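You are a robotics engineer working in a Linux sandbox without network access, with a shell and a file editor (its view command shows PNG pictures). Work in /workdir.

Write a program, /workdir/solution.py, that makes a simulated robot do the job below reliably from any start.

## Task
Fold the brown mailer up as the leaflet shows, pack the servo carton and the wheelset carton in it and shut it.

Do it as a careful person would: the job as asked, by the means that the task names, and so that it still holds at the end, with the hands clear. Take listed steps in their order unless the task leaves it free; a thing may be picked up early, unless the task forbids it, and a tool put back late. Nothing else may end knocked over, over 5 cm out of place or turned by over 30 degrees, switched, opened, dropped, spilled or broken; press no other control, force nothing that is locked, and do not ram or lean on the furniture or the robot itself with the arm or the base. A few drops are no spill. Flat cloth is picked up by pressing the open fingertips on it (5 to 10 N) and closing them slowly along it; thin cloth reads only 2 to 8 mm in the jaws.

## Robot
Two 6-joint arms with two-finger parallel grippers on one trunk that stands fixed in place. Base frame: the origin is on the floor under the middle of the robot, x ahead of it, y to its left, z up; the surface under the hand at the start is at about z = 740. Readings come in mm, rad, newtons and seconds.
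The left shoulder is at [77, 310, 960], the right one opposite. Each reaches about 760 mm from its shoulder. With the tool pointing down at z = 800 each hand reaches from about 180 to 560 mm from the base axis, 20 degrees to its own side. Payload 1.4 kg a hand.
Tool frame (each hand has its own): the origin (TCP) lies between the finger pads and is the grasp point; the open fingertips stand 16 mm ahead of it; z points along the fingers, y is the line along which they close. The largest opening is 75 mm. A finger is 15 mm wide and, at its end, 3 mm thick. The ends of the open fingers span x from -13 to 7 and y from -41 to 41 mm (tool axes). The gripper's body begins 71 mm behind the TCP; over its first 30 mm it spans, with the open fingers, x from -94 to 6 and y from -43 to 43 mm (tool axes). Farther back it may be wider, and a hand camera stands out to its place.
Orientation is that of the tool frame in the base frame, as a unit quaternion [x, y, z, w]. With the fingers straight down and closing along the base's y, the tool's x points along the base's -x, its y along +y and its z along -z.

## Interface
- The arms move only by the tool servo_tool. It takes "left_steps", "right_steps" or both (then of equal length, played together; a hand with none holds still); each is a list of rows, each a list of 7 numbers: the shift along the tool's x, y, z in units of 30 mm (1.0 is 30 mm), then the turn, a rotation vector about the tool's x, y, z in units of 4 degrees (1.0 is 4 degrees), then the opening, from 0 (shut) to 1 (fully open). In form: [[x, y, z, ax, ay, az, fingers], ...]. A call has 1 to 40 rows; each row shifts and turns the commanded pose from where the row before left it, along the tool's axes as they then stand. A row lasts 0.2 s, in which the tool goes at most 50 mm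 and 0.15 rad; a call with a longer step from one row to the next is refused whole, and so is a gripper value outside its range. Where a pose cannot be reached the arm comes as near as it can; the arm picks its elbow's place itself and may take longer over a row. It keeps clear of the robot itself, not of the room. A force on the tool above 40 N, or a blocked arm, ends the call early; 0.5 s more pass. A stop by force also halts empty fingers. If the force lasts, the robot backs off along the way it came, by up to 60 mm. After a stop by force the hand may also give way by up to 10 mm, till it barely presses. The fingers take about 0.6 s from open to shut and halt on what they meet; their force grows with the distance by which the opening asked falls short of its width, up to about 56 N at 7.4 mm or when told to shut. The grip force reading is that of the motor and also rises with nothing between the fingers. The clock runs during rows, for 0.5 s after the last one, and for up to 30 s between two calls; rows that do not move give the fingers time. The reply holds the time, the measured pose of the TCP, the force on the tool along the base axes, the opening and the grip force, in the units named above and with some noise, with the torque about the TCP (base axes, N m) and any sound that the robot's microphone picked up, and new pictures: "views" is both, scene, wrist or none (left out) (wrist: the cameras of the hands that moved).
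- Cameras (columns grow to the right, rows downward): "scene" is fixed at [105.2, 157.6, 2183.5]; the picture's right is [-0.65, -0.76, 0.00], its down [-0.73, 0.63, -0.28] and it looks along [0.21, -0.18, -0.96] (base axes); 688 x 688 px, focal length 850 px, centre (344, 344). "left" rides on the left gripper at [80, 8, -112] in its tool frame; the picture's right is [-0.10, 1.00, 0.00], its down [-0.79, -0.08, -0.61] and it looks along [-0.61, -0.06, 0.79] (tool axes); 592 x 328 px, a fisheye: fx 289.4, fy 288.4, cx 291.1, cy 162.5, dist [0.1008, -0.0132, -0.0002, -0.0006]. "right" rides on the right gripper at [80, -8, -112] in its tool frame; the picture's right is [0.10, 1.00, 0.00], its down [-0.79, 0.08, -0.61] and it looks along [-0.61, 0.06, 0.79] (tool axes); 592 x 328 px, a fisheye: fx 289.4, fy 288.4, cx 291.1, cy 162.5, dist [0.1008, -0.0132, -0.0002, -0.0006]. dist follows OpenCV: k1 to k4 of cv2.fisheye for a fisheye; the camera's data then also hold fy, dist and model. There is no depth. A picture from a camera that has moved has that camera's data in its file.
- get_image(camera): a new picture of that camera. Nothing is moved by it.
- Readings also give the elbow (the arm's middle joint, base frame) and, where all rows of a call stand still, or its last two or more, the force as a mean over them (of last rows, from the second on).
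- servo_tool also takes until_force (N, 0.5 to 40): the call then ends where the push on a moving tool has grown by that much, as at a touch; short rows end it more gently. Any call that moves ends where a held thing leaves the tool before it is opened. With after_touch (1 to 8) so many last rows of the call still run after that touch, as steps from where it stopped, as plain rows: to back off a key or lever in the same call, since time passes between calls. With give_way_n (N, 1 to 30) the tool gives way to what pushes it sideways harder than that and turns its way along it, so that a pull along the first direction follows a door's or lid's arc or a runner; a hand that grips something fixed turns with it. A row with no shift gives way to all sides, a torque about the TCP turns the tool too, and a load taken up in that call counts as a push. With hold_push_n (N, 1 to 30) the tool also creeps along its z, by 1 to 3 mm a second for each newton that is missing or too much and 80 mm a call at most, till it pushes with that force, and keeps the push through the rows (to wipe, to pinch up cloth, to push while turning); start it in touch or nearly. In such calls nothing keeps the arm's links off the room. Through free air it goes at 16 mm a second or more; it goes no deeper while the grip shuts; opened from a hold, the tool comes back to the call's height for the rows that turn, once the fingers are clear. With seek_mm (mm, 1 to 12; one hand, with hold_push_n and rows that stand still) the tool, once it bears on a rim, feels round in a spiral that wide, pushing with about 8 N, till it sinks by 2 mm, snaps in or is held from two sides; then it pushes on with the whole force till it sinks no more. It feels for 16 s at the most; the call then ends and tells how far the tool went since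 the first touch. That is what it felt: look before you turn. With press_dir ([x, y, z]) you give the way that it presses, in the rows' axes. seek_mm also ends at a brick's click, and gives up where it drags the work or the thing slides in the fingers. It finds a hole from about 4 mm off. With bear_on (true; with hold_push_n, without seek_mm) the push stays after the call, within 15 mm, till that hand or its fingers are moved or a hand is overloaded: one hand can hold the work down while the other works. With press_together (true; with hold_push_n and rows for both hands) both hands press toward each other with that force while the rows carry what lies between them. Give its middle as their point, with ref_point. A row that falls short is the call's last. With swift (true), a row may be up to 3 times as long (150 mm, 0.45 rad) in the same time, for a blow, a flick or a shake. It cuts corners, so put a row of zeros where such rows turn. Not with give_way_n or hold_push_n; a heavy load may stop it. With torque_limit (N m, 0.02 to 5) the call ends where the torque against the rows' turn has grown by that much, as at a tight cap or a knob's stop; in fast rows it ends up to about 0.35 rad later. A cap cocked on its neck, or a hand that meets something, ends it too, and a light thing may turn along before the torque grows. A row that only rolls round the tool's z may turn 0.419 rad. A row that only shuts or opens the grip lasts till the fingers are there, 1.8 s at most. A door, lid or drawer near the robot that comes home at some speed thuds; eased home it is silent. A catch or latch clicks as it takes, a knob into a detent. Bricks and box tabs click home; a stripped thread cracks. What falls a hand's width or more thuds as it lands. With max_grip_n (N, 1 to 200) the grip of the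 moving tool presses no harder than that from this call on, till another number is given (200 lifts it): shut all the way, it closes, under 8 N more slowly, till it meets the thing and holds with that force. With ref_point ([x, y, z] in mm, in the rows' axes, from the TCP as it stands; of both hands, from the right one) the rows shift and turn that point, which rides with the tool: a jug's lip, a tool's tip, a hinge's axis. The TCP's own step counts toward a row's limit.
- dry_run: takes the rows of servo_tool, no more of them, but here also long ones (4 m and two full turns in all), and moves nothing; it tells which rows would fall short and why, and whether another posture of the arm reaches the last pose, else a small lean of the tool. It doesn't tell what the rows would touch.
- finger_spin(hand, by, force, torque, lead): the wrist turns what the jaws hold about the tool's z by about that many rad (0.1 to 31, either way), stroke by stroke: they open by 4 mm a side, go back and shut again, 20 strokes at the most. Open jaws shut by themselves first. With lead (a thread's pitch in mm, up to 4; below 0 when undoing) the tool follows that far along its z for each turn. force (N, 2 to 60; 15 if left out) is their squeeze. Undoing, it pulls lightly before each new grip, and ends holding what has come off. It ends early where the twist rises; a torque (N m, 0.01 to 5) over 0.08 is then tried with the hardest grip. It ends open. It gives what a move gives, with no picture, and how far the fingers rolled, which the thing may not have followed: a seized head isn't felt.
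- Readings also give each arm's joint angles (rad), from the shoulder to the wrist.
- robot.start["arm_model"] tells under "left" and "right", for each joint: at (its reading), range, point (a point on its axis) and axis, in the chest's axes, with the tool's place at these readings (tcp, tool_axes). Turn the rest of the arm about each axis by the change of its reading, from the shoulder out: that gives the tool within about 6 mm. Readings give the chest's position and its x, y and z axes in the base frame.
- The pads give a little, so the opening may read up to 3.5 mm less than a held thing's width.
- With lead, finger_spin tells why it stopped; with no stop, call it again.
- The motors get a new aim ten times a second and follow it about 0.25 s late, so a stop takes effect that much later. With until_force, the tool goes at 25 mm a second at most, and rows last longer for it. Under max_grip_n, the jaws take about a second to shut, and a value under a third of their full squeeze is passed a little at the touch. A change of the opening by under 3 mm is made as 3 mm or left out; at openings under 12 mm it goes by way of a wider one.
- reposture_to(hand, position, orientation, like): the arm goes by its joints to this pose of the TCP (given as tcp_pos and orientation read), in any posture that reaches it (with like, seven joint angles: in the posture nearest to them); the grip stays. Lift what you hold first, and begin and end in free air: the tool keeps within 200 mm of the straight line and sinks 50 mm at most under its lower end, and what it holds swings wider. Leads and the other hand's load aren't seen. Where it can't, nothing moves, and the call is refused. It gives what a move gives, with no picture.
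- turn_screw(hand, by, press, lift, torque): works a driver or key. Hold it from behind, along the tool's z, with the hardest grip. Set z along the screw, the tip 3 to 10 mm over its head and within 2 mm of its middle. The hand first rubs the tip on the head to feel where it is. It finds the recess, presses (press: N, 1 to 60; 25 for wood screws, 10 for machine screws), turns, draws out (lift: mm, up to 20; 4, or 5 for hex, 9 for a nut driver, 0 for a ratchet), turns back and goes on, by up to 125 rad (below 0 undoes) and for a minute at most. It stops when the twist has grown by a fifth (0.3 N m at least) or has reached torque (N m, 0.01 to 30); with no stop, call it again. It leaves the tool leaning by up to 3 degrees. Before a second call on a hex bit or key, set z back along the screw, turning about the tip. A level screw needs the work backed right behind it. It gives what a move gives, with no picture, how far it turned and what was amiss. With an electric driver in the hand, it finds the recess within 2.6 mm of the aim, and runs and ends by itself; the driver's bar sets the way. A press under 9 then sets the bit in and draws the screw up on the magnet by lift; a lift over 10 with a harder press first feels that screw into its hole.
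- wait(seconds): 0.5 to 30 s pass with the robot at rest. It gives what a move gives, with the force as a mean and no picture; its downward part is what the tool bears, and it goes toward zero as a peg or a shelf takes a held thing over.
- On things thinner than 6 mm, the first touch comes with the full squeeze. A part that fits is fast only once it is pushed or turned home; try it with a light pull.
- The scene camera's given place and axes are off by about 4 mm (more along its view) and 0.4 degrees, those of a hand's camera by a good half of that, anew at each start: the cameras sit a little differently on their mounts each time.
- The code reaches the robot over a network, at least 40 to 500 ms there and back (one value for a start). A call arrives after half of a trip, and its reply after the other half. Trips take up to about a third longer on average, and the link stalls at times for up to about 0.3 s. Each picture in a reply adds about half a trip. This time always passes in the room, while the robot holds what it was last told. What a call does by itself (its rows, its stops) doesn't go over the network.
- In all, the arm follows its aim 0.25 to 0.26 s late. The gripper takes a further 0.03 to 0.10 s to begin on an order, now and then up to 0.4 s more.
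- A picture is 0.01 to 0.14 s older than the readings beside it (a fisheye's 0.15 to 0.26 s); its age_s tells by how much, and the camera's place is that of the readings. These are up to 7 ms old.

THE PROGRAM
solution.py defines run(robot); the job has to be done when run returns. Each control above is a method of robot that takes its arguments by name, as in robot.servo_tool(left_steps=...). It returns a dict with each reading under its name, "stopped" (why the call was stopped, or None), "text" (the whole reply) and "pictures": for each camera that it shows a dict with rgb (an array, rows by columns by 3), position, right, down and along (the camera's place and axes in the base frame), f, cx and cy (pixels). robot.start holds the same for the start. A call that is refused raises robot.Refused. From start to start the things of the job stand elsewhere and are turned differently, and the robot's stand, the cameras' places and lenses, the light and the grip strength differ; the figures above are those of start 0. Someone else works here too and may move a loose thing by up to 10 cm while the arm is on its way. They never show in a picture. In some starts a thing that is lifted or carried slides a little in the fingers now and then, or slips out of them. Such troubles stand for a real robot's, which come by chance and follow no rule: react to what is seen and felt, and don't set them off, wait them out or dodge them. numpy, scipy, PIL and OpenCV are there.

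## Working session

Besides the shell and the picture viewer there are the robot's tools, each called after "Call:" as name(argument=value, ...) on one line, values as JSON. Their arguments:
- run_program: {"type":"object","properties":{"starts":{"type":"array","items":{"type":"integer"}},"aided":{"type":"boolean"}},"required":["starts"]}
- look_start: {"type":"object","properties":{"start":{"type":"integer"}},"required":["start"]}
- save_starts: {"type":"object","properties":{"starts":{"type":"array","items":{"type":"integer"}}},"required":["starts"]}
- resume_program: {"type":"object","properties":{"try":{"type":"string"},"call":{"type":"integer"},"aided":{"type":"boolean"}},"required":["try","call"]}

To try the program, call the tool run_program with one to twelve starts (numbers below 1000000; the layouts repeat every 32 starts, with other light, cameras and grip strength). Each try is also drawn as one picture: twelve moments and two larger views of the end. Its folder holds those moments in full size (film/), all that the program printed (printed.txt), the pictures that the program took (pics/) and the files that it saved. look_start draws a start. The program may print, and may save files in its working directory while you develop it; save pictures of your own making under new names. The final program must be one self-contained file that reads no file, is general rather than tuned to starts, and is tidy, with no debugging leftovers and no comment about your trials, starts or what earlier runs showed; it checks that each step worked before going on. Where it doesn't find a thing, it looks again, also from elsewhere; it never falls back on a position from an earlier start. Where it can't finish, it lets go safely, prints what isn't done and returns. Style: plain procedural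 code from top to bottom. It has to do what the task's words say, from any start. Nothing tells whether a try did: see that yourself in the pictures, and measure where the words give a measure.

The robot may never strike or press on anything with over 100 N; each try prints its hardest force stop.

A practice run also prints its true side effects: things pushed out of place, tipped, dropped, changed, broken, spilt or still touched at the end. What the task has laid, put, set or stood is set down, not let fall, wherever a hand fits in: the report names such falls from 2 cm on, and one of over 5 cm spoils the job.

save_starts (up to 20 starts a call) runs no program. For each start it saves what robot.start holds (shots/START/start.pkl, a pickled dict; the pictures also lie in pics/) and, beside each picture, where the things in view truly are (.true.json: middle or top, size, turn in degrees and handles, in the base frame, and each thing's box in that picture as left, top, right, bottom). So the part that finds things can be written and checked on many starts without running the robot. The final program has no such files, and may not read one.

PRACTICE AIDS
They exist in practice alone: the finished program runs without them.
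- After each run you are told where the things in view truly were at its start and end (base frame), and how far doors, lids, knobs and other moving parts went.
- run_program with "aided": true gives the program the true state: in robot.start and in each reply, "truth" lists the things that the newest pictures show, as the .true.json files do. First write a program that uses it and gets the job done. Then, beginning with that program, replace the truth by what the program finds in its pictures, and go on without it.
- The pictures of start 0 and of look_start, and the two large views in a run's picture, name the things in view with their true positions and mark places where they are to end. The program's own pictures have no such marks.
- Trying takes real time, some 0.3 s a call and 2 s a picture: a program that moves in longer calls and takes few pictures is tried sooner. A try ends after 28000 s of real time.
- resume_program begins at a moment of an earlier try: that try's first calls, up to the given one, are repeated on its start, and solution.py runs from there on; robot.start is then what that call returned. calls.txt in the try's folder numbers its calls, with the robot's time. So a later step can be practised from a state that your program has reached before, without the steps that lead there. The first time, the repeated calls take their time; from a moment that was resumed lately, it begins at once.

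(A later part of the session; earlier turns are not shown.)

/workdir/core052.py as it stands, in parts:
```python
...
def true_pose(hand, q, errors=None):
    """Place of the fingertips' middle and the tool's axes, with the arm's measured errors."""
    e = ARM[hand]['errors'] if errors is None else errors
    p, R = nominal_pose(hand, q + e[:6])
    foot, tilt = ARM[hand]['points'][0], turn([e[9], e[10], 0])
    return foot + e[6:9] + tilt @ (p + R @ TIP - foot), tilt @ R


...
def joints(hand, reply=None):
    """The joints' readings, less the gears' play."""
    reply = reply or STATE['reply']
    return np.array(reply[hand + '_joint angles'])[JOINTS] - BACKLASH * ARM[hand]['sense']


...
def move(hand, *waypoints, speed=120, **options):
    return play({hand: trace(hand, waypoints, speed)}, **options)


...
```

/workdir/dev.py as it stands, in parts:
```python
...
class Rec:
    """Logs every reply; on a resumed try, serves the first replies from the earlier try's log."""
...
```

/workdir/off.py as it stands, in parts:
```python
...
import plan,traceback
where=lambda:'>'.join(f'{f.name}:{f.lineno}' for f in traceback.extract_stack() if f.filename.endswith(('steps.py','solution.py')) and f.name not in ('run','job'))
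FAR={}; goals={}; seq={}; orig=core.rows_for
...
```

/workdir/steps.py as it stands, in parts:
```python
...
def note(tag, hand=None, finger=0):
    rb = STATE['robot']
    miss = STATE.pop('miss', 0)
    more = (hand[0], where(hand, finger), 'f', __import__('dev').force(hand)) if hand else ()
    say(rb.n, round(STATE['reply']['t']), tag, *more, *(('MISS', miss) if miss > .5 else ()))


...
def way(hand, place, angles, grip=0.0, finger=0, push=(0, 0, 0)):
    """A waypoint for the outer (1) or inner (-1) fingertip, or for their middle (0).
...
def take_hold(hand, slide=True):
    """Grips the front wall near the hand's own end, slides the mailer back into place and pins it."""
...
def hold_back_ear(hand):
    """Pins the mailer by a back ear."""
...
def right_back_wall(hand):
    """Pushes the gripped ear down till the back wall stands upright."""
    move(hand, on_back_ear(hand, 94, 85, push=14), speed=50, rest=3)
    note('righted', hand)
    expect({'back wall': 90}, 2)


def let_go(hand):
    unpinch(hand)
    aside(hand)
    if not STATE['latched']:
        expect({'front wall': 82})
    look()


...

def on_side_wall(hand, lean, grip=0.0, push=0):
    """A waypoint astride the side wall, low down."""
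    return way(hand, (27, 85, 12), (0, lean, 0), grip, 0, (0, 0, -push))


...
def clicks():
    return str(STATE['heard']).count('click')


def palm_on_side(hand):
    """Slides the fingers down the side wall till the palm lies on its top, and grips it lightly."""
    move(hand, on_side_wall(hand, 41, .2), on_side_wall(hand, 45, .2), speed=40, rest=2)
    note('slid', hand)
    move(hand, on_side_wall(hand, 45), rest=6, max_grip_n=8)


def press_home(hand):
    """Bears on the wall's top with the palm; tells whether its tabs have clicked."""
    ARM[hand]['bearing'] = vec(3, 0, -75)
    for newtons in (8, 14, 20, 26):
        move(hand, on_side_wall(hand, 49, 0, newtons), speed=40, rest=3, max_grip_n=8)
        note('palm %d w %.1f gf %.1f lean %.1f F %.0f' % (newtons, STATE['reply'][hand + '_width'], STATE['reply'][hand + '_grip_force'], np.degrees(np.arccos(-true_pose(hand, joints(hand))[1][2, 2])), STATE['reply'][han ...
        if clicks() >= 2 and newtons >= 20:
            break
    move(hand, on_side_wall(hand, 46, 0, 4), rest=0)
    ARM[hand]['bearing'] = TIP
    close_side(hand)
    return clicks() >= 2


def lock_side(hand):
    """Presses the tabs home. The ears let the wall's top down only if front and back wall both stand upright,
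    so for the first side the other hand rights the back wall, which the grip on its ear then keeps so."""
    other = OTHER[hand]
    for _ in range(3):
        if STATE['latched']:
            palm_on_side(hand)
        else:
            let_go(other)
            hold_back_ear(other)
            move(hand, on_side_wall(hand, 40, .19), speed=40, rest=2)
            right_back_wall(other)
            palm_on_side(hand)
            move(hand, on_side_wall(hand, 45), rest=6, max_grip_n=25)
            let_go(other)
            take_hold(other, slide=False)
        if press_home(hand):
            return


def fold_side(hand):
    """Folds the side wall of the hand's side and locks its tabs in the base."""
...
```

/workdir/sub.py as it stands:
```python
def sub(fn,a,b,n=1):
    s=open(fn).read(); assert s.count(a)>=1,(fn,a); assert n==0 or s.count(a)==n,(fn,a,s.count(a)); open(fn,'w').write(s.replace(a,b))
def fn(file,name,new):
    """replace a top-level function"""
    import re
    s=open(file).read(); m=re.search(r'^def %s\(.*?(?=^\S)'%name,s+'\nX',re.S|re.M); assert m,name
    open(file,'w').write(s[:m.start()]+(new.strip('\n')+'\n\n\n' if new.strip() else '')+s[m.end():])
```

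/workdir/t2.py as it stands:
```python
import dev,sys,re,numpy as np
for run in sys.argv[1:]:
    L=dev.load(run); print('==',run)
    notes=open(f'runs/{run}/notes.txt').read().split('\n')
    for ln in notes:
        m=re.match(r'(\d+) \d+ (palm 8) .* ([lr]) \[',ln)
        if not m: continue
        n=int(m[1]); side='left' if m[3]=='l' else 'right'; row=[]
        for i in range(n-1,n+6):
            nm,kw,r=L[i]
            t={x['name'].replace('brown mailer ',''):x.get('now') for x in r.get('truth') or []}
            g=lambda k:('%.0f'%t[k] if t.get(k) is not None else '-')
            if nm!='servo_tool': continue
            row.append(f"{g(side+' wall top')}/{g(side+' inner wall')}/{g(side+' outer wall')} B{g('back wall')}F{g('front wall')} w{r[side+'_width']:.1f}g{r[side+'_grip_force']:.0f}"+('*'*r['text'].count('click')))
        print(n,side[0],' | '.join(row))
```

```bash
cd /workdir && cat > setrun.sh <<'E'
#!/bin/bash
# setrun.sh [run call [function to stop at]] : writes the dev wrapper
if [ -n "$1" ]; then A="robot,'$1',$2"; else A="robot"; fi
cat > /workdir/solution.py <<G
import sys; sys.path.insert(0,'/workdir')
import steps
from dev import Rec
class End(Exception): pass
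def end(*a,**k): raise End()
def run(robot):
    if '$3': setattr(steps,'$3',end)
    try: steps.run(Rec($A) if hasattr(robot,'dry_run') else robot)
    except End: pass
G
E
cat > e1.py <<'E'
from sub import *
f='steps.py'
fn(f,'on_side_wall','''
def on_side_wall(hand, lean, grip=0.0, push=0, tilt=0):
    """A waypoint astride the side wall, low down."""
    return way(hand, (27, 85 - tilt / 2, 12), (tilt, lean, 0), grip, 0, (0, 0, -push))
''')
fn(f,'palm_on_side','''
def palm_on_side(hand, tilt):
    """Slides the loose fingers down the side wall till the palm lies on its top."""
    move(hand, on_side_wall(hand, 41, LOOSE), on_side_wall(hand, 45, LOOSE, 0, tilt), speed=40, rest=2, max_grip_n=200)
    ARM[hand]['bearing'] = PALM
    move(hand, on_side_wall(hand, 49, LOOSE, 6, tilt), speed=40, rest=2)
    note('slid', hand)
''')
fn(f,'press_home','''
def press_home(hand, tilt):
    """Bears on the wall's top with the palm, in a light grip: a firm one would push the tabs past their slots."""
    ARM[hand]['bearing'] = PALM
    for newtons in (8, 14, 20, 26, 2, 14, 26):
        move(hand, on_side_wall(hand, 49, LIGHT, newtons, tilt), speed=40, rest=3)
        note('palm %d w %.1f gf %.1f lean %.1f F %.0f' % (newtons, STATE['reply'][hand + '_width'], STATE['reply'][hand + '_grip_force'], np.degrees(np.arccos(-true_pose(hand, joints(hand))[1][2, 2])), STATE['reply'][hand + '_contact_force'][2]), hand)
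        if clicks() >= 2 and newtons >= 20:
            break
    move(hand, on_side_wall(hand, 46, LIGHT, 4), rest=0)
    move(hand, on_side_wall(hand, 45, FIRM), rest=3)
    ARM[hand]['bearing'] = TIP
    return clicks() >= 2
''')
fn(f,'lock_side','''
def lock_side(hand):
    """Presses the tabs home. The ears let the wall's top down only if front and back wall stand nearly upright,
    so for the first side the other hand may have to right the back wall, which the grip on its ear then keeps so."""
    other = OTHER[hand]
    for tilt in (2.5, 4, 0):
        palm_on_side(hand, tilt)
        if press_home(hand, tilt):
            return
        if not STATE['latched']:
            let_go(other)
            hold_back_ear(other)
            move(hand, on_side_wall(hand, 40, LOOSE), speed=40, rest=2)
            right_back_wall(other)
            palm_on_side(hand, tilt)
            locked = press_home(hand, tilt)
            let_go(other)
            take_hold(other, slide=False)
            if locked or press_home(hand, tilt / 2):
                return
''')
sub(f,"def on_side_wall(hand","LOOSE, LIGHT, FIRM = vec(13.5, 8.2, 4.5) / 75       # openings for the side wall\nPALM = vec(3, 0, -75)\n\n\ndef on_side_wall(hand")
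E
python3 e1.py && python3 off.py 395,34,-73 - 417,0,0 | grep "REACH\|BODY\|GAP\|STOP\|Done\|Error" | head; ./setrun.sh 052_start19 236 ease_lid
sed -i 's/for i in range(n-1,n+6):/for i in range(n-1,n+9):/; s/if nm!=.servo_tool.: continue/if nm!="servo_tool" or side+"_steps" not in kw: break/; s/^        print(n,side/        print(n,side/' t2.py
```

```text
Done: the mailer is folded, packed and shut.
```

Call:
resume_program(try="052_start19", call=236, aided=true)

```text
start 19: the program ran to its end; ended at 635 s after 60 calls; force stops 0; side effects: swap box front is still touched; picture: runs/055_start19/film.png
truly, at the start (base frame, mm): brown mailer middle [381.0, -13.0, 741.0], turned -42.0 degrees; servo carton middle [386.0, 301.0, 750.0], turned -83.0 degrees; brown mailer inside top [384.0, -10.0, 743.0], turned -42.0 degrees; wheelset carton middle [376.0, -370.0, 749.0], turned -119.0 degrees; brown mailer left back ear middle [358.0, 123.0, 741.0], turned to 0.0 degrees (shut 90.0, open 0.0); brown mailer left wall top middle [265.0, 93.0, 741.0], turned to 0.0 degrees (shut 90.0, open 0.0); brown mailer left outer wall middle [292.0, 69.0, 741.0], turned to -0.0 degrees (shut 90.0, open 0.0); brown mailer right front ear middle [404.0, -149.0, 741.0], turned to -0.0 degrees (shut 90.0, open 0.0); brown mailer left inner wall middle [239.0, 117.0, 741.0], turned to 0.0 degrees (shut 90.0, open 0.0); brown mailer front wall middle [323.0, -76.0, 741.0], turned to 0.0 degrees (shut 90.0, open 0.0); brown mailer left lid wing middle [422.0, 182.0, 741.0], turned to 0.0 degrees (shut 90.0, open 0.0); brown mailer left front ear middle [243.0, -2.0, 741.0], turned to -0.0 degrees (shut 90.0, open 0.0); brown mailer back wall middle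 [439.0, 51.0, 741.0], turned to -0.0 degrees (shut 90.0, open 0.0); brown mailer right outer wall middle [470.0, -94.0, 741.0], turned to -0.0 degrees (shut 90.0, open 0.0); brown mailer right wall top middle [497.0, -119.0, 741.0], turned to 0.0 degrees (shut 90.0, open 0.0); brown mailer right inner wall middle [523.0, -142.0, 741.0], turned to 0.0 degrees (shut 90.0, open 0.0)
truly, at the end (base frame, mm): brown mailer middle [426.0, -4.0, 742.0], turned -89.0 degrees; servo carton middle [405.0, 395.0, 750.0], turned 179.0 degrees; brown mailer inside top [430.0, -3.0, 744.0], turned -89.0 degrees; wheelset carton middle [399.0, -403.0, 749.0], turned 179.0 degrees; brown mailer left front ear middle [395.0, 81.0, 773.0], turned to 89.5 degrees (shut 90.0, open 0.0); brown mailer left wall top middle [425.0, 82.0, 808.0], turned to 78.8 degrees (shut 90.0, open 0.0); brown mailer left inner wall middle [425.0, 78.0, 777.0], turned to 100.4 degrees (shut 90.0, open 0.0); brown mailer left outer wall middle [425.0, 85.0, 775.0], turned to 89.7 degrees (shut 90.0, open 0.0); brown mailer front wall middle [372.0, -4.0, 774.0], turned to 89.9 degrees (shut 90.0, open 0.0); brown mailer left back ear middle [456.0, 82.0, 775.0], turned to 89.5 degrees (shut 90.0, open 0.0); brown mailer back wall middle [481.0, -3.0, 776.0], turned to 88.3 degrees (shut 90.0, open 0.0); brown mailer left lid wing middle [477.0, 98.0, 860.0], turned to 1.4 degrees (shut 90.0, open 0.0); brown mailer lid middle [478.0, -3.0, 861.0], turned to 4.2 degrees (shut 90.0, open 0.0); brown mailer right front ear middle [397.0, -90.0, 773.0], turned to 88.0 degrees (shut 90.0, open 0.0); brown mailer right lid wing middle [479.0, -104.0, 860.0], turned to 1.4 degrees (shut 90.0, open 0.0); brown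 mailer right inner wall middle [428.0, -196.0, 743.0], turned to 0.1 degrees (shut 90.0, open 0.0)
truly, parts that move: brown mailer left back ear turns from 90 (shut) to 0 (open) degrees: 0 at the start, -0.9 to 151.7 on the way, 89.5 at the end; brown mailer left wall top turns from 90 (shut) to 0 (open) degrees: 0 at the start, 0 to 80.1 on the way, 78.8 at the end; brown mailer left outer wall turns from 90 (shut) to 0 (open) degrees: -0 at the start, -0 to 90.4 on the way, 89.7 at the end; brown mailer right front ear turns from 90 (shut) to 0 (open) degrees: -0 at the start, -5.7 to 149.3 on the way, 88 at the end; brown mailer left inner wall turns from 90 (shut) to 0 (open) degrees: 0 at the start, 0 to 119.4 on the way, 100.4 at the end; brown mailer front wall turns from 90 (shut) to 0 (open) degrees: 0 at the start, 0 to 137.7 on the way, 89.9 at the end; brown mailer left lid wing turns from 90 (shut) to 0 (open) degrees: 0 at the start, 0 to 8.4 on the way, 1.4 at the end; brown mailer left front ear turns from 90 (shut) to 0 (open) degrees: -0 at the start, -5.7 to 146.8 on the way, 89.5 at the end
```

```bash
cd /workdir && python3 t2.py 055_start19 2>&1 | tail -40; cat setrun.sh; cat nn.sh; wc -l core.py sight.py steps.py
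```

```text
== 055_start19
239 l 64/110/90 B81F91 w13.9g1 | 67/113/90 B81F91 w9.3g19 | 67/112/90 B82F91 w9.3g18 | 69/111/90 B82F91 w9.3g18 | 70/110/90 B82F91 w9.3g18 | 72/108/90 B82F91 w9.3g18 | 73/107/90 B82F91 w9.3g18 | 78/102/90 B82F91 w9.3g18 | 80/100/90 B87F91 w9.1g18** | 80/100/90 B87F91 w8.7g35
#!/bin/bash
# setrun.sh [run call [function to stop at]] : writes the dev wrapper
if [ -n "$1" ]; then A="robot,'$1',$2"; else A="robot"; fi
cat > /workdir/solution.py <<G
import sys; sys.path.insert(0,'/workdir')
import steps
from dev import Rec
class End(Exception): pass
def end(*a,**k): raise End()
def run(robot):
    if '$3': setattr(steps,'$3',end)
    try: steps.run(Rec($A) if hasattr(robot,'dry_run') else robot)
    except End: pass
G
#!/bin/bash
# nn.sh run from to [exclude-pattern]
awk -v f=$2 -v t=$3 '{n=($1=="!!"||$1==">>")?($1=="!!"?$3:$2):$1; if(n+0>0) last=n+0; if(last>=f && last<=t) print}' runs/$1/notes.txt | sed 's/  */ /g; s/\[ /[/g; s/ \]/]/g' | grep -v "${4:-zzzz}" | cut -c1-${5:-170}
  477 core.py
  145 sight.py
  945 steps.py
 1567 total
```

```bash
cd /workdir && cat core.py
```

```text
import re

import cv2
import numpy as np
from scipy.ndimage import map_coordinates
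from scipy.spatial.transform import Rotation
from dev import say

# ---------------------------------------------------------------- geometry

TABLE = 740.0
SIDE = {'left': 1, 'right': -1}
OTHER = {'left': 'right', 'right': 'left'}
DOWN = np.diag([-1.0, 1.0, -1.0])
EYE = np.eye(3)


def vec(*values):
    return np.array(values, float)


def turn(v):
    """Rotation matrix of a rotation vector."""
    return cv2.Rodrigues(np.asarray(v, float))[0]


def unturn(R):
    """Rotation vector of a rotation matrix."""
    return Rotation.from_matrix(R).as_rotvec()


def rx(degrees):
    return turn([np.radians(degrees), 0, 0])


def ry(degrees):
    return turn([0, np.radians(degrees), 0])


def rz(degrees):
    return turn([0, 0, np.radians(degrees)])


def wrap(degrees, period=360):
    return (degrees + period / 2) % period - period / 2


# ---------------------------------------------------------------- arm model

JOINTS = [0, 1, 3, 4, 5, 6]
FRICTION = vec(5.5, 22, 14.5, 11, 11.5, 10) / 1000   # rad that a joint trails its aim
STIFFNESS = vec(80, 80, 80, 10, 10, 10)             # N m / rad
BACKLASH = vec(2.5, 1, 0, 1, 1, 1.5) / 1000
LEAST_BEND = .56                                    # rad; a straighter elbow could snap through
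TIP = vec(0, 0, 16)
# joint zeros (6), shift and tilt of the arm's foot (5), shift and turn of its camera (6)
SPREAD = np.r_[.008, .02, .02, .04, .04, .05, 2, 2, 2, .003, .003, 2, 2, 2, .003, .003, .003]

ARM = {}
STATE = {}


def set_up(robot):
    """Takes over the arms' models and their present posture."""
    STATE.clear()
    STATE.update(robot=robot, reply=robot.start, views=[], heard=[], latched=False, folds={}, loose={}, scene_fix=np.zeros(6))
    for hand in SIDE:
        model = robot.start['arm_model'][hand]
        chest = vec(0, 0, round(robot.start['chest position'][2]))
        axes = np.array(model['axis'])[JOINTS]
        q = np.array(model['at'])[JOINTS]
        ARM[hand] = arm = dict(
            at=q, limits=np.array(model['range'])[JOINTS], points=np.array(model['point'])[JOINTS] + chest,
            axes=axes / np.linalg.norm(axes, axis=1)[:, None], tcp=model['tcp'] + chest,
            tool=Rotation.from_matrix(np.transpose(model['tool_axes'])).as_matrix(),
            errors=np.zeros(len(SPREAD)), goal=q, aim=q, sense=np.zeros(6), trim=np.zeros(6), grip=1.0,
            push=np.zeros(3), bearing=TIP, lost=False)
        p, R = nominal_pose(hand, q)
        place, axes = camera_of(robot.start['pictures'][hand])
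        arm['camera'] = R.T @ (place - p), R.T @ axes


def nominal_pose(hand, q, jacobian=False):
    """Pose of the TCP as the robot reckons it from its joints."""
    arm = ARM[hand]
    R, p, axes, points = EYE, np.zeros(3), [], []
    for axis, point, angle in zip(arm['axes'], arm['points'], q - arm['at']):
        axes.append(R @ axis)
        points.append(R @ point + p)
        R = R @ turn(axis * angle)
        p = points[-1] - R @ point
    tcp = R @ arm['tcp'] + p
    if jacobian:
        return tcp, R @ arm['tool'], np.array(axes), np.array(points)
    return tcp, R @ arm['tool']


def true_pose(hand, q, errors=None):
    """Place of the fingertips' middle and the tool's axes, with the arm's measured errors."""
    e = ARM[hand]['errors'] if errors is None else errors
    p, R = nominal_pose(hand, q + e[:6])
    foot, tilt = ARM[hand]['points'][0], turn([e[9], e[10], 0])
    return foot + e[6:9] + tilt @ (p + R @ TIP - foot), tilt @ R


def true_camera(hand, q, errors=None):
    e = ARM[hand]['errors'] if errors is None else errors
    p, R = true_pose(hand, q, e)
    place, axes = ARM[hand]['camera']
    return p + R @ (place - TIP + e[11:14]), R @ turn(e[14:17]) @ axes


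def solve_joints(hand, p, R, q=None, rounds=60):
    """Joints that bring the fingertips to a pose, and how far they miss it; the place counts most."""
    arm = ARM[hand]
    if q is None:
        foot = arm['points'][0]
        q = vec(arm['axes'][0, 2] * np.arctan2(p[1] - foot[1], p[0] - foot[0]), .6, 1.5, .6, np.pi / 2, 0)
    low, high = arm['limits'][:, 0] + .04, arm['limits'][:, 1] - .04
    low[2] = LEAST_BEND
    weight = vec(1, 1, 1, 60, 60, 60)
    for _ in range(rounds):
        now, axes_now = true_pose(hand, q)
        miss = np.r_[p - now, unturn(R @ axes_now.T)] * weight
        if np.linalg.norm(miss) < .03:
            break
        _, _, axes, points = nominal_pose(hand, q + arm['errors'][:6], True)
        J = np.vstack([np.cross(axes, now - points).T, axes.T]) * weight[:, None]
        step = np.linalg.solve(J.T @ J + 9 * np.eye(6), J.T @ miss)
        J = J * ~((q <= low) & (step < 0) | (q >= high) & (step > 0))
        step = np.linalg.solve(J.T @ J + 9 * np.eye(6), J.T @ miss)
        if np.abs(step).max() < 1e-4:
            break
        q = np.clip(q + step * min(1, .4 / np.abs(step).max()), low, high)
    return q, np.linalg.norm(miss)


def joints(hand, reply=None):
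    """The joints' readings, less the gears' play."""
    reply = reply or STATE['reply']
    return np.array(reply[hand + '_joint angles'])[JOINTS] - BACKLASH * ARM[hand]['sense']


def tip(hand):
    return true_pose(hand, joints(hand))[0]


def goal(hand):
    return true_pose(hand, ARM[hand]['goal'])


# ---------------------------------------------------------------- motion

def trace(hand, waypoints, speed=120):
    """Goals, one a row, along straight lines through (place, axes[, opening[, push]]) waypoints."""
    arm, path = ARM[hand], []
    q, grip0, push0 = arm['goal'], arm['grip'], arm['push']
    p0, R0 = goal(hand)
    for p1, R1, *more in waypoints:
        grip1 = more[0] if more else grip0
        push1 = np.array(more[1], float) if more[1:] else np.zeros(3)
        w = unturn(R1 @ R0.T)
        way = max(np.linalg.norm(p1 - p0), 5 * np.linalg.norm(push1 - push0), 15 * abs(grip1 - grip0))
        n = int(np.ceil(max(way * 5 / speed, np.linalg.norm(w) / min(.11, speed / 700), 1)))
        for k in np.arange(1, n + 1) / n:
            q, miss = solve_joints(hand, p0 + (p1 - p0) * k, turn(w * k) @ R0, q)
            STATE['miss'] = max(STATE.get('miss', 0), miss)
            path.append((q, grip0 + (grip1 - grip0) * k, push0 + (push1 - push0) * k))
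        p0, R0, grip0, push0 = p1, R1, grip1, push1
    return path


def swing(hand, p, R, grip=None):
    """Goals, one a row, straight through joint space to a pose."""
    q0, (q1, miss) = ARM[hand]['goal'], solve_joints(hand, p, R)
    STATE['miss'] = max(STATE.get('miss', 0), miss)
    n = int(np.abs((q1 - q0) / vec(.07, .07, .08, .11, .11, .13)).max()) + 1
    return [(q0 + (q1 - q0) * k / n, ARM[hand]['grip'] if grip is None else grip, np.zeros(3)) for k in range(1, n + 1)]


def stay(hand):
    return [(ARM[hand]['goal'], ARM[hand]['grip'], ARM[hand]['push'])]


def rows_for(hand, path):
    """Turns goals into rows, leading each joint by what its friction and the push make it trail."""
    arm, rows = ARM[hand], []
    for q, grip, push in path:
        arm['sense'] = np.clip(arm['sense'] + (q - arm['goal']) / .002, -1, 1)
        arm['trim'] = arm['trim'] * np.exp(-np.abs(q - arm['goal']) / .1)
        p, R, axes, points = nominal_pose(hand, q, True)
        bend = np.cross(axes, p + R @ arm['bearing'] - points) @ push / 1000 / STIFFNESS
        aim = q + arm['sense'] * (FRICTION * .9 + BACKLASH) + arm['trim'] + bend
        aim = np.clip(aim, arm['limits'][:, 0] + .005, arm['limits'][:, 1] - .005)
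        for n in range(1, 30):
            poses = [nominal_pose(hand, arm['aim'] + (aim - arm['aim']) * k / n) for k in range(n + 1)]
            steps = [np.r_[a[1].T @ (b[0] - a[0]) / 30, np.degrees(unturn(a[1].T @ b[1])) / 4, np.clip(grip, 0, 1)]
                     for a, b in zip(poses, poses[1:])]
            if all(np.linalg.norm(s[:3]) < 1.62 and np.linalg.norm(s[3:6]) < 2.1 for s in steps):
                break
        rows.append([s.tolist() for s in steps])
        arm.update(goal=q, aim=aim, grip=grip, push=push)
    return rows


def play(paths, rest=1, **options):
    """Runs the hands' paths together."""
    count = max(len(path) for path in paths.values())
    groups = {hand: rows_for(hand, path + (count - len(path)) * path[-1:]) for hand, path in paths.items()}
    rows, goals = {hand: [] for hand in paths}, []
    for k in range(count):
        longest = max(len(group[k]) for group in groups.values())
        goals += [k] * longest
        for hand, group in groups.items():
            rows[hand] += group[k] + [[0.0] * 6 + group[k][0][6:]] * (longest - len(group[k]))
    for hand in rows:
        rows[hand] += [[0.0] * 6 + rows[hand][-1][6:]] * rest
    for k in range(0, len(rows[hand]), 40):
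        steps = {hand + '_steps': r[k:k + 40] for hand, r in rows.items()}
        reply = STATE['reply'] = STATE['robot'].servo_tool(**steps, **options)
        STATE['heard'] += re.findall('heard: (.*)', reply['text'])
        for hand in re.findall('(left|right) hand out of reach', reply['text']):
            ARM[hand]['lost'] = True
        if reply['stopped']:
            take_over(paths)
            row = re.search(r'row (\d+).*left the tool', reply['stopped'])
            if row:
                done = goals[min(k + int(row[1]), len(goals) - 1)]
                return play({hand: path[done:] or path[-1:] for hand, path in paths.items()}, rest, **options)
            break
    return reply


def take_over(moving):
    """After a stop both arms aim where they stand; a hand that was pinning something takes its push up again."""
    for hand, arm in ARM.items():
        arm.update(aim=np.array(STATE['reply'][hand + '_joint angles'])[JOINTS], lost=False)
        if hand in moving:
            arm.update(goal=arm['aim'], trim=np.zeros(6), push=np.zeros(3))
    for hand, arm in ARM.items():
        if arm['push'].any():
            play({hand: stay(hand)})


def move(hand, *waypoints, speed=120, **options):
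    return play({hand: trace(hand, waypoints, speed)}, **options)


def regain(hand):
    """Sends an arm that has strayed from its aim there by its joints, in free air."""
    arm = ARM[hand]
    if arm['lost'] or np.linalg.norm(tip(hand) - goal(hand)[0]) > 30:
        say('regain', hand, arm['lost'], tip(hand) - goal(hand)[0])
        p, R = nominal_pose(hand, arm['aim'])
        try:
            STATE['reply'] = STATE['robot'].reposture_to(hand=hand, position=p.tolist(), like=np.insert(arm['aim'], 2, 0).tolist(),
                                                         orientation=Rotation.from_matrix(R).as_quat().tolist())
            arm['lost'] = False
        except STATE['robot'].Refused:
            settle(hand)
        say('regained', tip(hand) - goal(hand)[0])


def settle(*hands, within=1.0, tries=3):
    """Corrects what the joints still miss of their goals, in free air."""
    for _ in range(tries):
        off = [hand for hand in hands if np.linalg.norm(tip(hand) - goal(hand)[0]) > within]
        if not off:
            return
        for hand in off:
            arm = ARM[hand]
            miss = arm['goal'] - joints(hand)
            moving = np.abs(miss) > vec(1.1, 1.1, 1.5, 2.5, 2.5, 6) / 1000
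            onward = np.sign(miss) * arm['sense'] > .5
            arm['trim'] = np.clip(arm['trim'] + miss * moving * np.where(onward, 1, .7), -.03, .03)
            arm['sense'] = np.where(moving, np.sign(miss), arm['sense'])
        play({hand: stay(hand) for hand in off})


# ---------------------------------------------------------------- cameras

def camera_of(picture):
    axes = np.transpose([picture['right'], picture['down'], picture['along']])
    return np.array(picture['position'], float), Rotation.from_matrix(axes).as_matrix()


def project(picture, camera, points):
    X = (points - camera[0]) @ camera[1]
    if 'dist' not in picture:
        return vec(picture['cx'], picture['cy']) + picture['f'] * X[..., :2] / X[..., 2:]
    r = np.hypot(X[..., :1], X[..., 1:2]) + 1e-9
    t = np.minimum(np.arctan2(r, X[..., 2:]), 1.6)
    bent = t * np.polyval(np.r_[picture['dist'][::-1], 1], t * t)
    return vec(picture['cx'], picture['cy']) + vec(picture['f'], picture['fy']) * X[..., :2] * bent / r


def colours(picture):
    """Redness, blueness and brightness, as logarithms."""
    f = picture['rgb'].astype('f4') + 3
    layers = np.log(f[..., 0] / f[..., 1]), np.log(f[..., 2] / f[..., 1]), np.log(f.mean(-1))
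    return [cv2.GaussianBlur(layer, (0, 0), .7) for layer in layers]


def arc(x, y, radius, start, end, count):
    return [(x + radius * np.cos(a), y + radius * np.sin(a)) for a in np.radians(np.linspace(start, end, count))]


def mirrored(half):
    """Outline (along, across) from its right half, given as (across, along)."""
    return np.array([(u, -v) for v, u in half] + [(u, v) for v, u in half[::-1]], float)


# The mailer's frame: x from the middle of its base to the lid, y to the left.
OUTLINE = mirrored(arc(0, -119.2, 11, 90, 0, 5) + [
    (85, -119.2), (85, -117.5), (110, -116), (135.4, -101), (135.4, -60), (132, -56), (153.5, -55.6),
    (153.5, -51.6), (160, -51.6), (223.8, -48.7), (223.8, -38), (226, -36), (226, -21), (223.8, -19),
    (223.8, 19), (226, 21), (226, 36), (223.8, 38), (223.8, 48.7), (160, 51.6), (153.5, 51.6), (153.5, 55.6),
    (132, 56), (135.4, 60), (135.4, 101), (110, 116), (85, 117.5), (78, 121), (91, 124), (105.7, 133),
    (121, 148.5), (133.6, 166.5), (133.6, 198.3), (77.5, 218.3), (77.5, 224), (72.8, 224)] + arc(52.8, 263.4, 20, 0, 90, 5))


def both_sides(name, parent, hinge, outline):
    """A panel of the left side, from (along, across) corners, and its mirror image."""
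    return {f'{hand} {name}': (parent.format(hand), vec(0, s * hinge, 1.5), vec(0, s, 0), np.array(outline[::s]) * [1, s])
            for hand, s in SIDE.items()}


def across(parent, hinge, outline):
    """A panel whose crease runs from left to right, from the (across, along) corners of its right half."""
    return parent, vec(hinge, 0, 1.5), vec(np.sign(hinge), 0, 0), mirrored(outline)


# Each panel: what it hangs on, a point of that crease, the way it points when flat, and its outline.
PANELS = {
    'base': (None, None, None, mirrored([(88, -54), (88, 54)])),
    'front wall': across('base', -54, arc(0, -119.2, 11, 90, 0, 4) + [(85, -119.2), (85, -54)]),
    'back wall': across('base', 54, [(85, 54), (85, 119)]),
    'lid': across('back wall', 119, [(77, 119), (77, 223.5)]),
    'tuck flap': across('lid', 223.5, [(72.8, 223.5)] + arc(52.8, 263.4, 20, 0, 90, 4)),
    **both_sides('front ear', 'front wall', 85, [(-117.5, 85), (-57, 85), (-60, 135.4), (-101, 135.4), (-116, 110)]),
    **both_sides('back ear', 'back wall', 85, [(57, 85), (117.5, 85), (116, 110), (101, 135.4), (60, 135.4)]),
    **both_sides('outer wall', 'base', 88, [(-55.5, 88), (55.5, 88), (55.5, 153.3), (-55.5, 153.3)]),
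    **both_sides('wall top', '{} outer wall', 153.3, [(-51.6, 153.3), (51.6, 153.3), (51.6, 160), (-51.6, 160)]),
    **both_sides('inner wall', '{} wall top', 160, [(-51.6, 160), (51.6, 160), (48.7, 224.4), (-48.7, 224.4)]),
    **both_sides('lid wing', 'lid', 77, [(121, 77), (218.3, 77), (198.3, 133.6), (166.5, 133.6), (148.5, 121), (133, 105.7),
                                         (124, 91)])}


def fold_up(folds):
    """For each panel, the turn and shift that take it from the flat blank to these crease angles."""
    placed = {'base': (EYE, np.zeros(3))}
    for name, (parent, hinge, outward, _) in list(PANELS.items())[1:]:
        R0, t0 = placed[parent]
        R = turn(vec(outward[1], -outward[0], 0) * np.radians(folds.get(name, 0)))
        placed[name] = R0 @ R, R0 @ (hinge - R @ hinge) + t0
    return placed


def edge_samples(polygon, step=4.0, gap=2.5):
    """Points along a polygon's sides and the outward normals there."""
    points, normals = [], []
    for a, b in zip(polygon, np.roll(polygon, -1, 0)):
        length = np.linalg.norm(b - a)
        if length >= 7:
            t = (b - a) / length
            for s in np.linspace(gap, length - gap, max(int(length / step), 1)):
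                points.append([*(a + t * s), 2.5])
                normals.append([t[1], -t[0], 0])
    return np.array(points), np.array(normals)


RIM, RIM_NORMAL = edge_samples(OUTLINE)


def find_edges(layers, uv, normal, reach):
    """Along each normal, the offset in pixels at which card gives way to table, and whether it does."""
    s = np.arange(-reach - 4, reach + 4.01, .5)
    at = uv[:, None] + normal[:, None] * s[None, :, None]
    red, light = (map_coordinates(layers[k], [at[..., 1], at[..., 0]], order=1, cval=np.nan) for k in (0, 2))
    drop = cv2.filter2D(np.nan_to_num(red), -1, np.r_[np.ones(6), 0, -np.ones(6)][None])
    best = drop[:, 8:-8].argmax(1) + 8
    window = np.arange(len(uv))[:, None], best[:, None] + np.arange(-7, 8)
    red_near, light_near = red[window], light[window]
    inner, outer = red_near[:, :3].mean(1), red_near[:, -3:].mean(1)
    share = np.clip((red_near[:, 2:-2] - outer[:, None]) / (inner - outer + 1e-6)[:, None], -.2, 1.2)
    found = (np.isfinite(red).all(1) & (inner - outer > .15)
             & (np.abs(light_near[:, :3].mean(1) - light_near[:, -3:].mean(1)) < .6))
    return np.where(found, s[best] + (share.sum(1) - 5.5) / 2, 0), found


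def shifted(camera, change):
    """A camera pose after a shift and a turn about the frame's origin."""
    R = turn(change[3:])
    return R @ camera[0] + change[:3], R @ camera[1]


def fit_camera(picture, camera, reaches):
    """The camera's pose in the flat blank's frame, its information matrix and the count of fitting points."""
    layers = colours(picture)
    stiff = np.diag([1e-3] * 3 + [50] * 3)
    for reach in reaches:
        uv = project(picture, camera, RIM)
        along = project(picture, camera, RIM + np.cross([0, 0, 1], RIM_NORMAL)) - uv
        normal = along[:, ::-1] * [1, -1] / (np.linalg.norm(along, axis=1)[:, None] + 1e-9)
        normal *= np.sign(((project(picture, camera, RIM + RIM_NORMAL) - uv) * normal).sum(1))[:, None]
        offset, found = find_edges(layers, uv, normal, reach)
        J = np.stack([((project(picture, shifted(camera, d), RIM) - uv) * normal).sum(1) / d.sum()
                      for d in np.diag([.1] * 3 + [1e-3] * 3)], 1)
        change = np.zeros(6)
        for scale in reach / vec(1, 2, 3, 4, 5, 5):
            weight = found / (1 + ((offset - J @ change) / scale) ** 2) ** 2
            information = J.T @ (J * weight[:, None])
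            change = np.linalg.solve(information + stiff, J.T @ (weight * offset))
        camera = shifted(camera, change)
    return camera, information, int((found & (np.abs(offset - J @ change) < 1.5)).sum())


def frame(pose):
    """Origin and axes of a thing that lies on the table at (x, y, degrees)."""
    return vec(pose[0], pose[1], TABLE), rz(pose[2])


def seen_from(pose, camera):
    origin, axes = frame(pose)
    return axes.T @ (camera[0] - origin), axes.T @ camera[1]


def scene_camera(picture, fix=None):
    fix = STATE['scene_fix'] if fix is None else fix
    place, axes = camera_of(picture)
    return place + fix[:3], turn(fix[3:]) @ axes


def add_view(name, picture, pose):
    """Keeps a picture of the flat blank for the calibration, if the outline fits in it."""
    q = None if name == 'scene' else joints(name)
    camera = scene_camera(picture) if q is None else true_camera(name, q)
    reaches = (12, 8, 4, 3, 3) if q is None else (40, 30, 25, 15, 8, 4, 3, 3)
    camera, information, count = fit_camera(picture, seen_from(pose, camera), reaches)
    if count > 110:
        spread = np.linalg.inv(information + 1e-6 * np.eye(6)) + np.diag([.5] * 3 + [.002] * 3) ** 2
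        STATE['views'].append(dict(name=name, q=q, picture=picture if q is None else None, camera=camera,
                                   root=np.linalg.cholesky(np.linalg.inv(spread)).T))
    return count


def calibrate(pose):
    """Fits the arms' errors, the scene camera's and the blank's pose to all views; gives the pose."""
    n = len(SPREAD)
    spread = np.r_[SPREAD, SPREAD, 4, 4, 8, .007, .007, .007, 100, 100, 30]
    centre = np.r_[np.zeros(2 * n + 6), pose]
    x = np.r_[ARM['left']['errors'], ARM['right']['errors'], STATE['scene_fix'], pose]
    own = {'left': np.arange(n), 'right': n + np.arange(n), 'scene': 2 * n + np.arange(6)}

    def misfit(view, values):
        errors, pose = values[:-3], values[-3:]
        camera = scene_camera(view['picture'], errors) if view['q'] is None else true_camera(view['name'], view['q'], errors)
        place, axes = seen_from(pose, camera)
        R = axes @ view['camera'][1].T
        return view['root'] @ np.r_[place - R @ view['camera'][0], unturn(R)]

    for step in range(6):
        H, g = np.eye(len(x)), (centre - x) / spread
        for view in STATE['views']:
            used = np.r_[own[view['name']], 2 * n + 6 + np.arange(3)]
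            r = misfit(view, x[used])
            J = np.stack([(misfit(view, x[used] + d) - r) * 1e3 for d in np.diag(spread[used] / 1e3)], 1)
            view['misfit'] = np.linalg.norm(r)
            weight = 1 / (1 + (view['misfit'] / 5) ** 2) if step > 1 else 1
            H[np.ix_(used, used)] += weight * J.T @ J
            g[used] -= weight * J.T @ r
        x = x + spread * np.linalg.solve(H, g)
    ARM['left']['errors'], ARM['right']['errors'], STATE['scene_fix'] = x[:n], x[n:2 * n], x[2 * n:2 * n + 6]
    return x[-3:]


SLABS = {name: np.array([(*corner, z) for corner in panel[3] for z in (0, 3)]) for name, panel in PANELS.items()}
```

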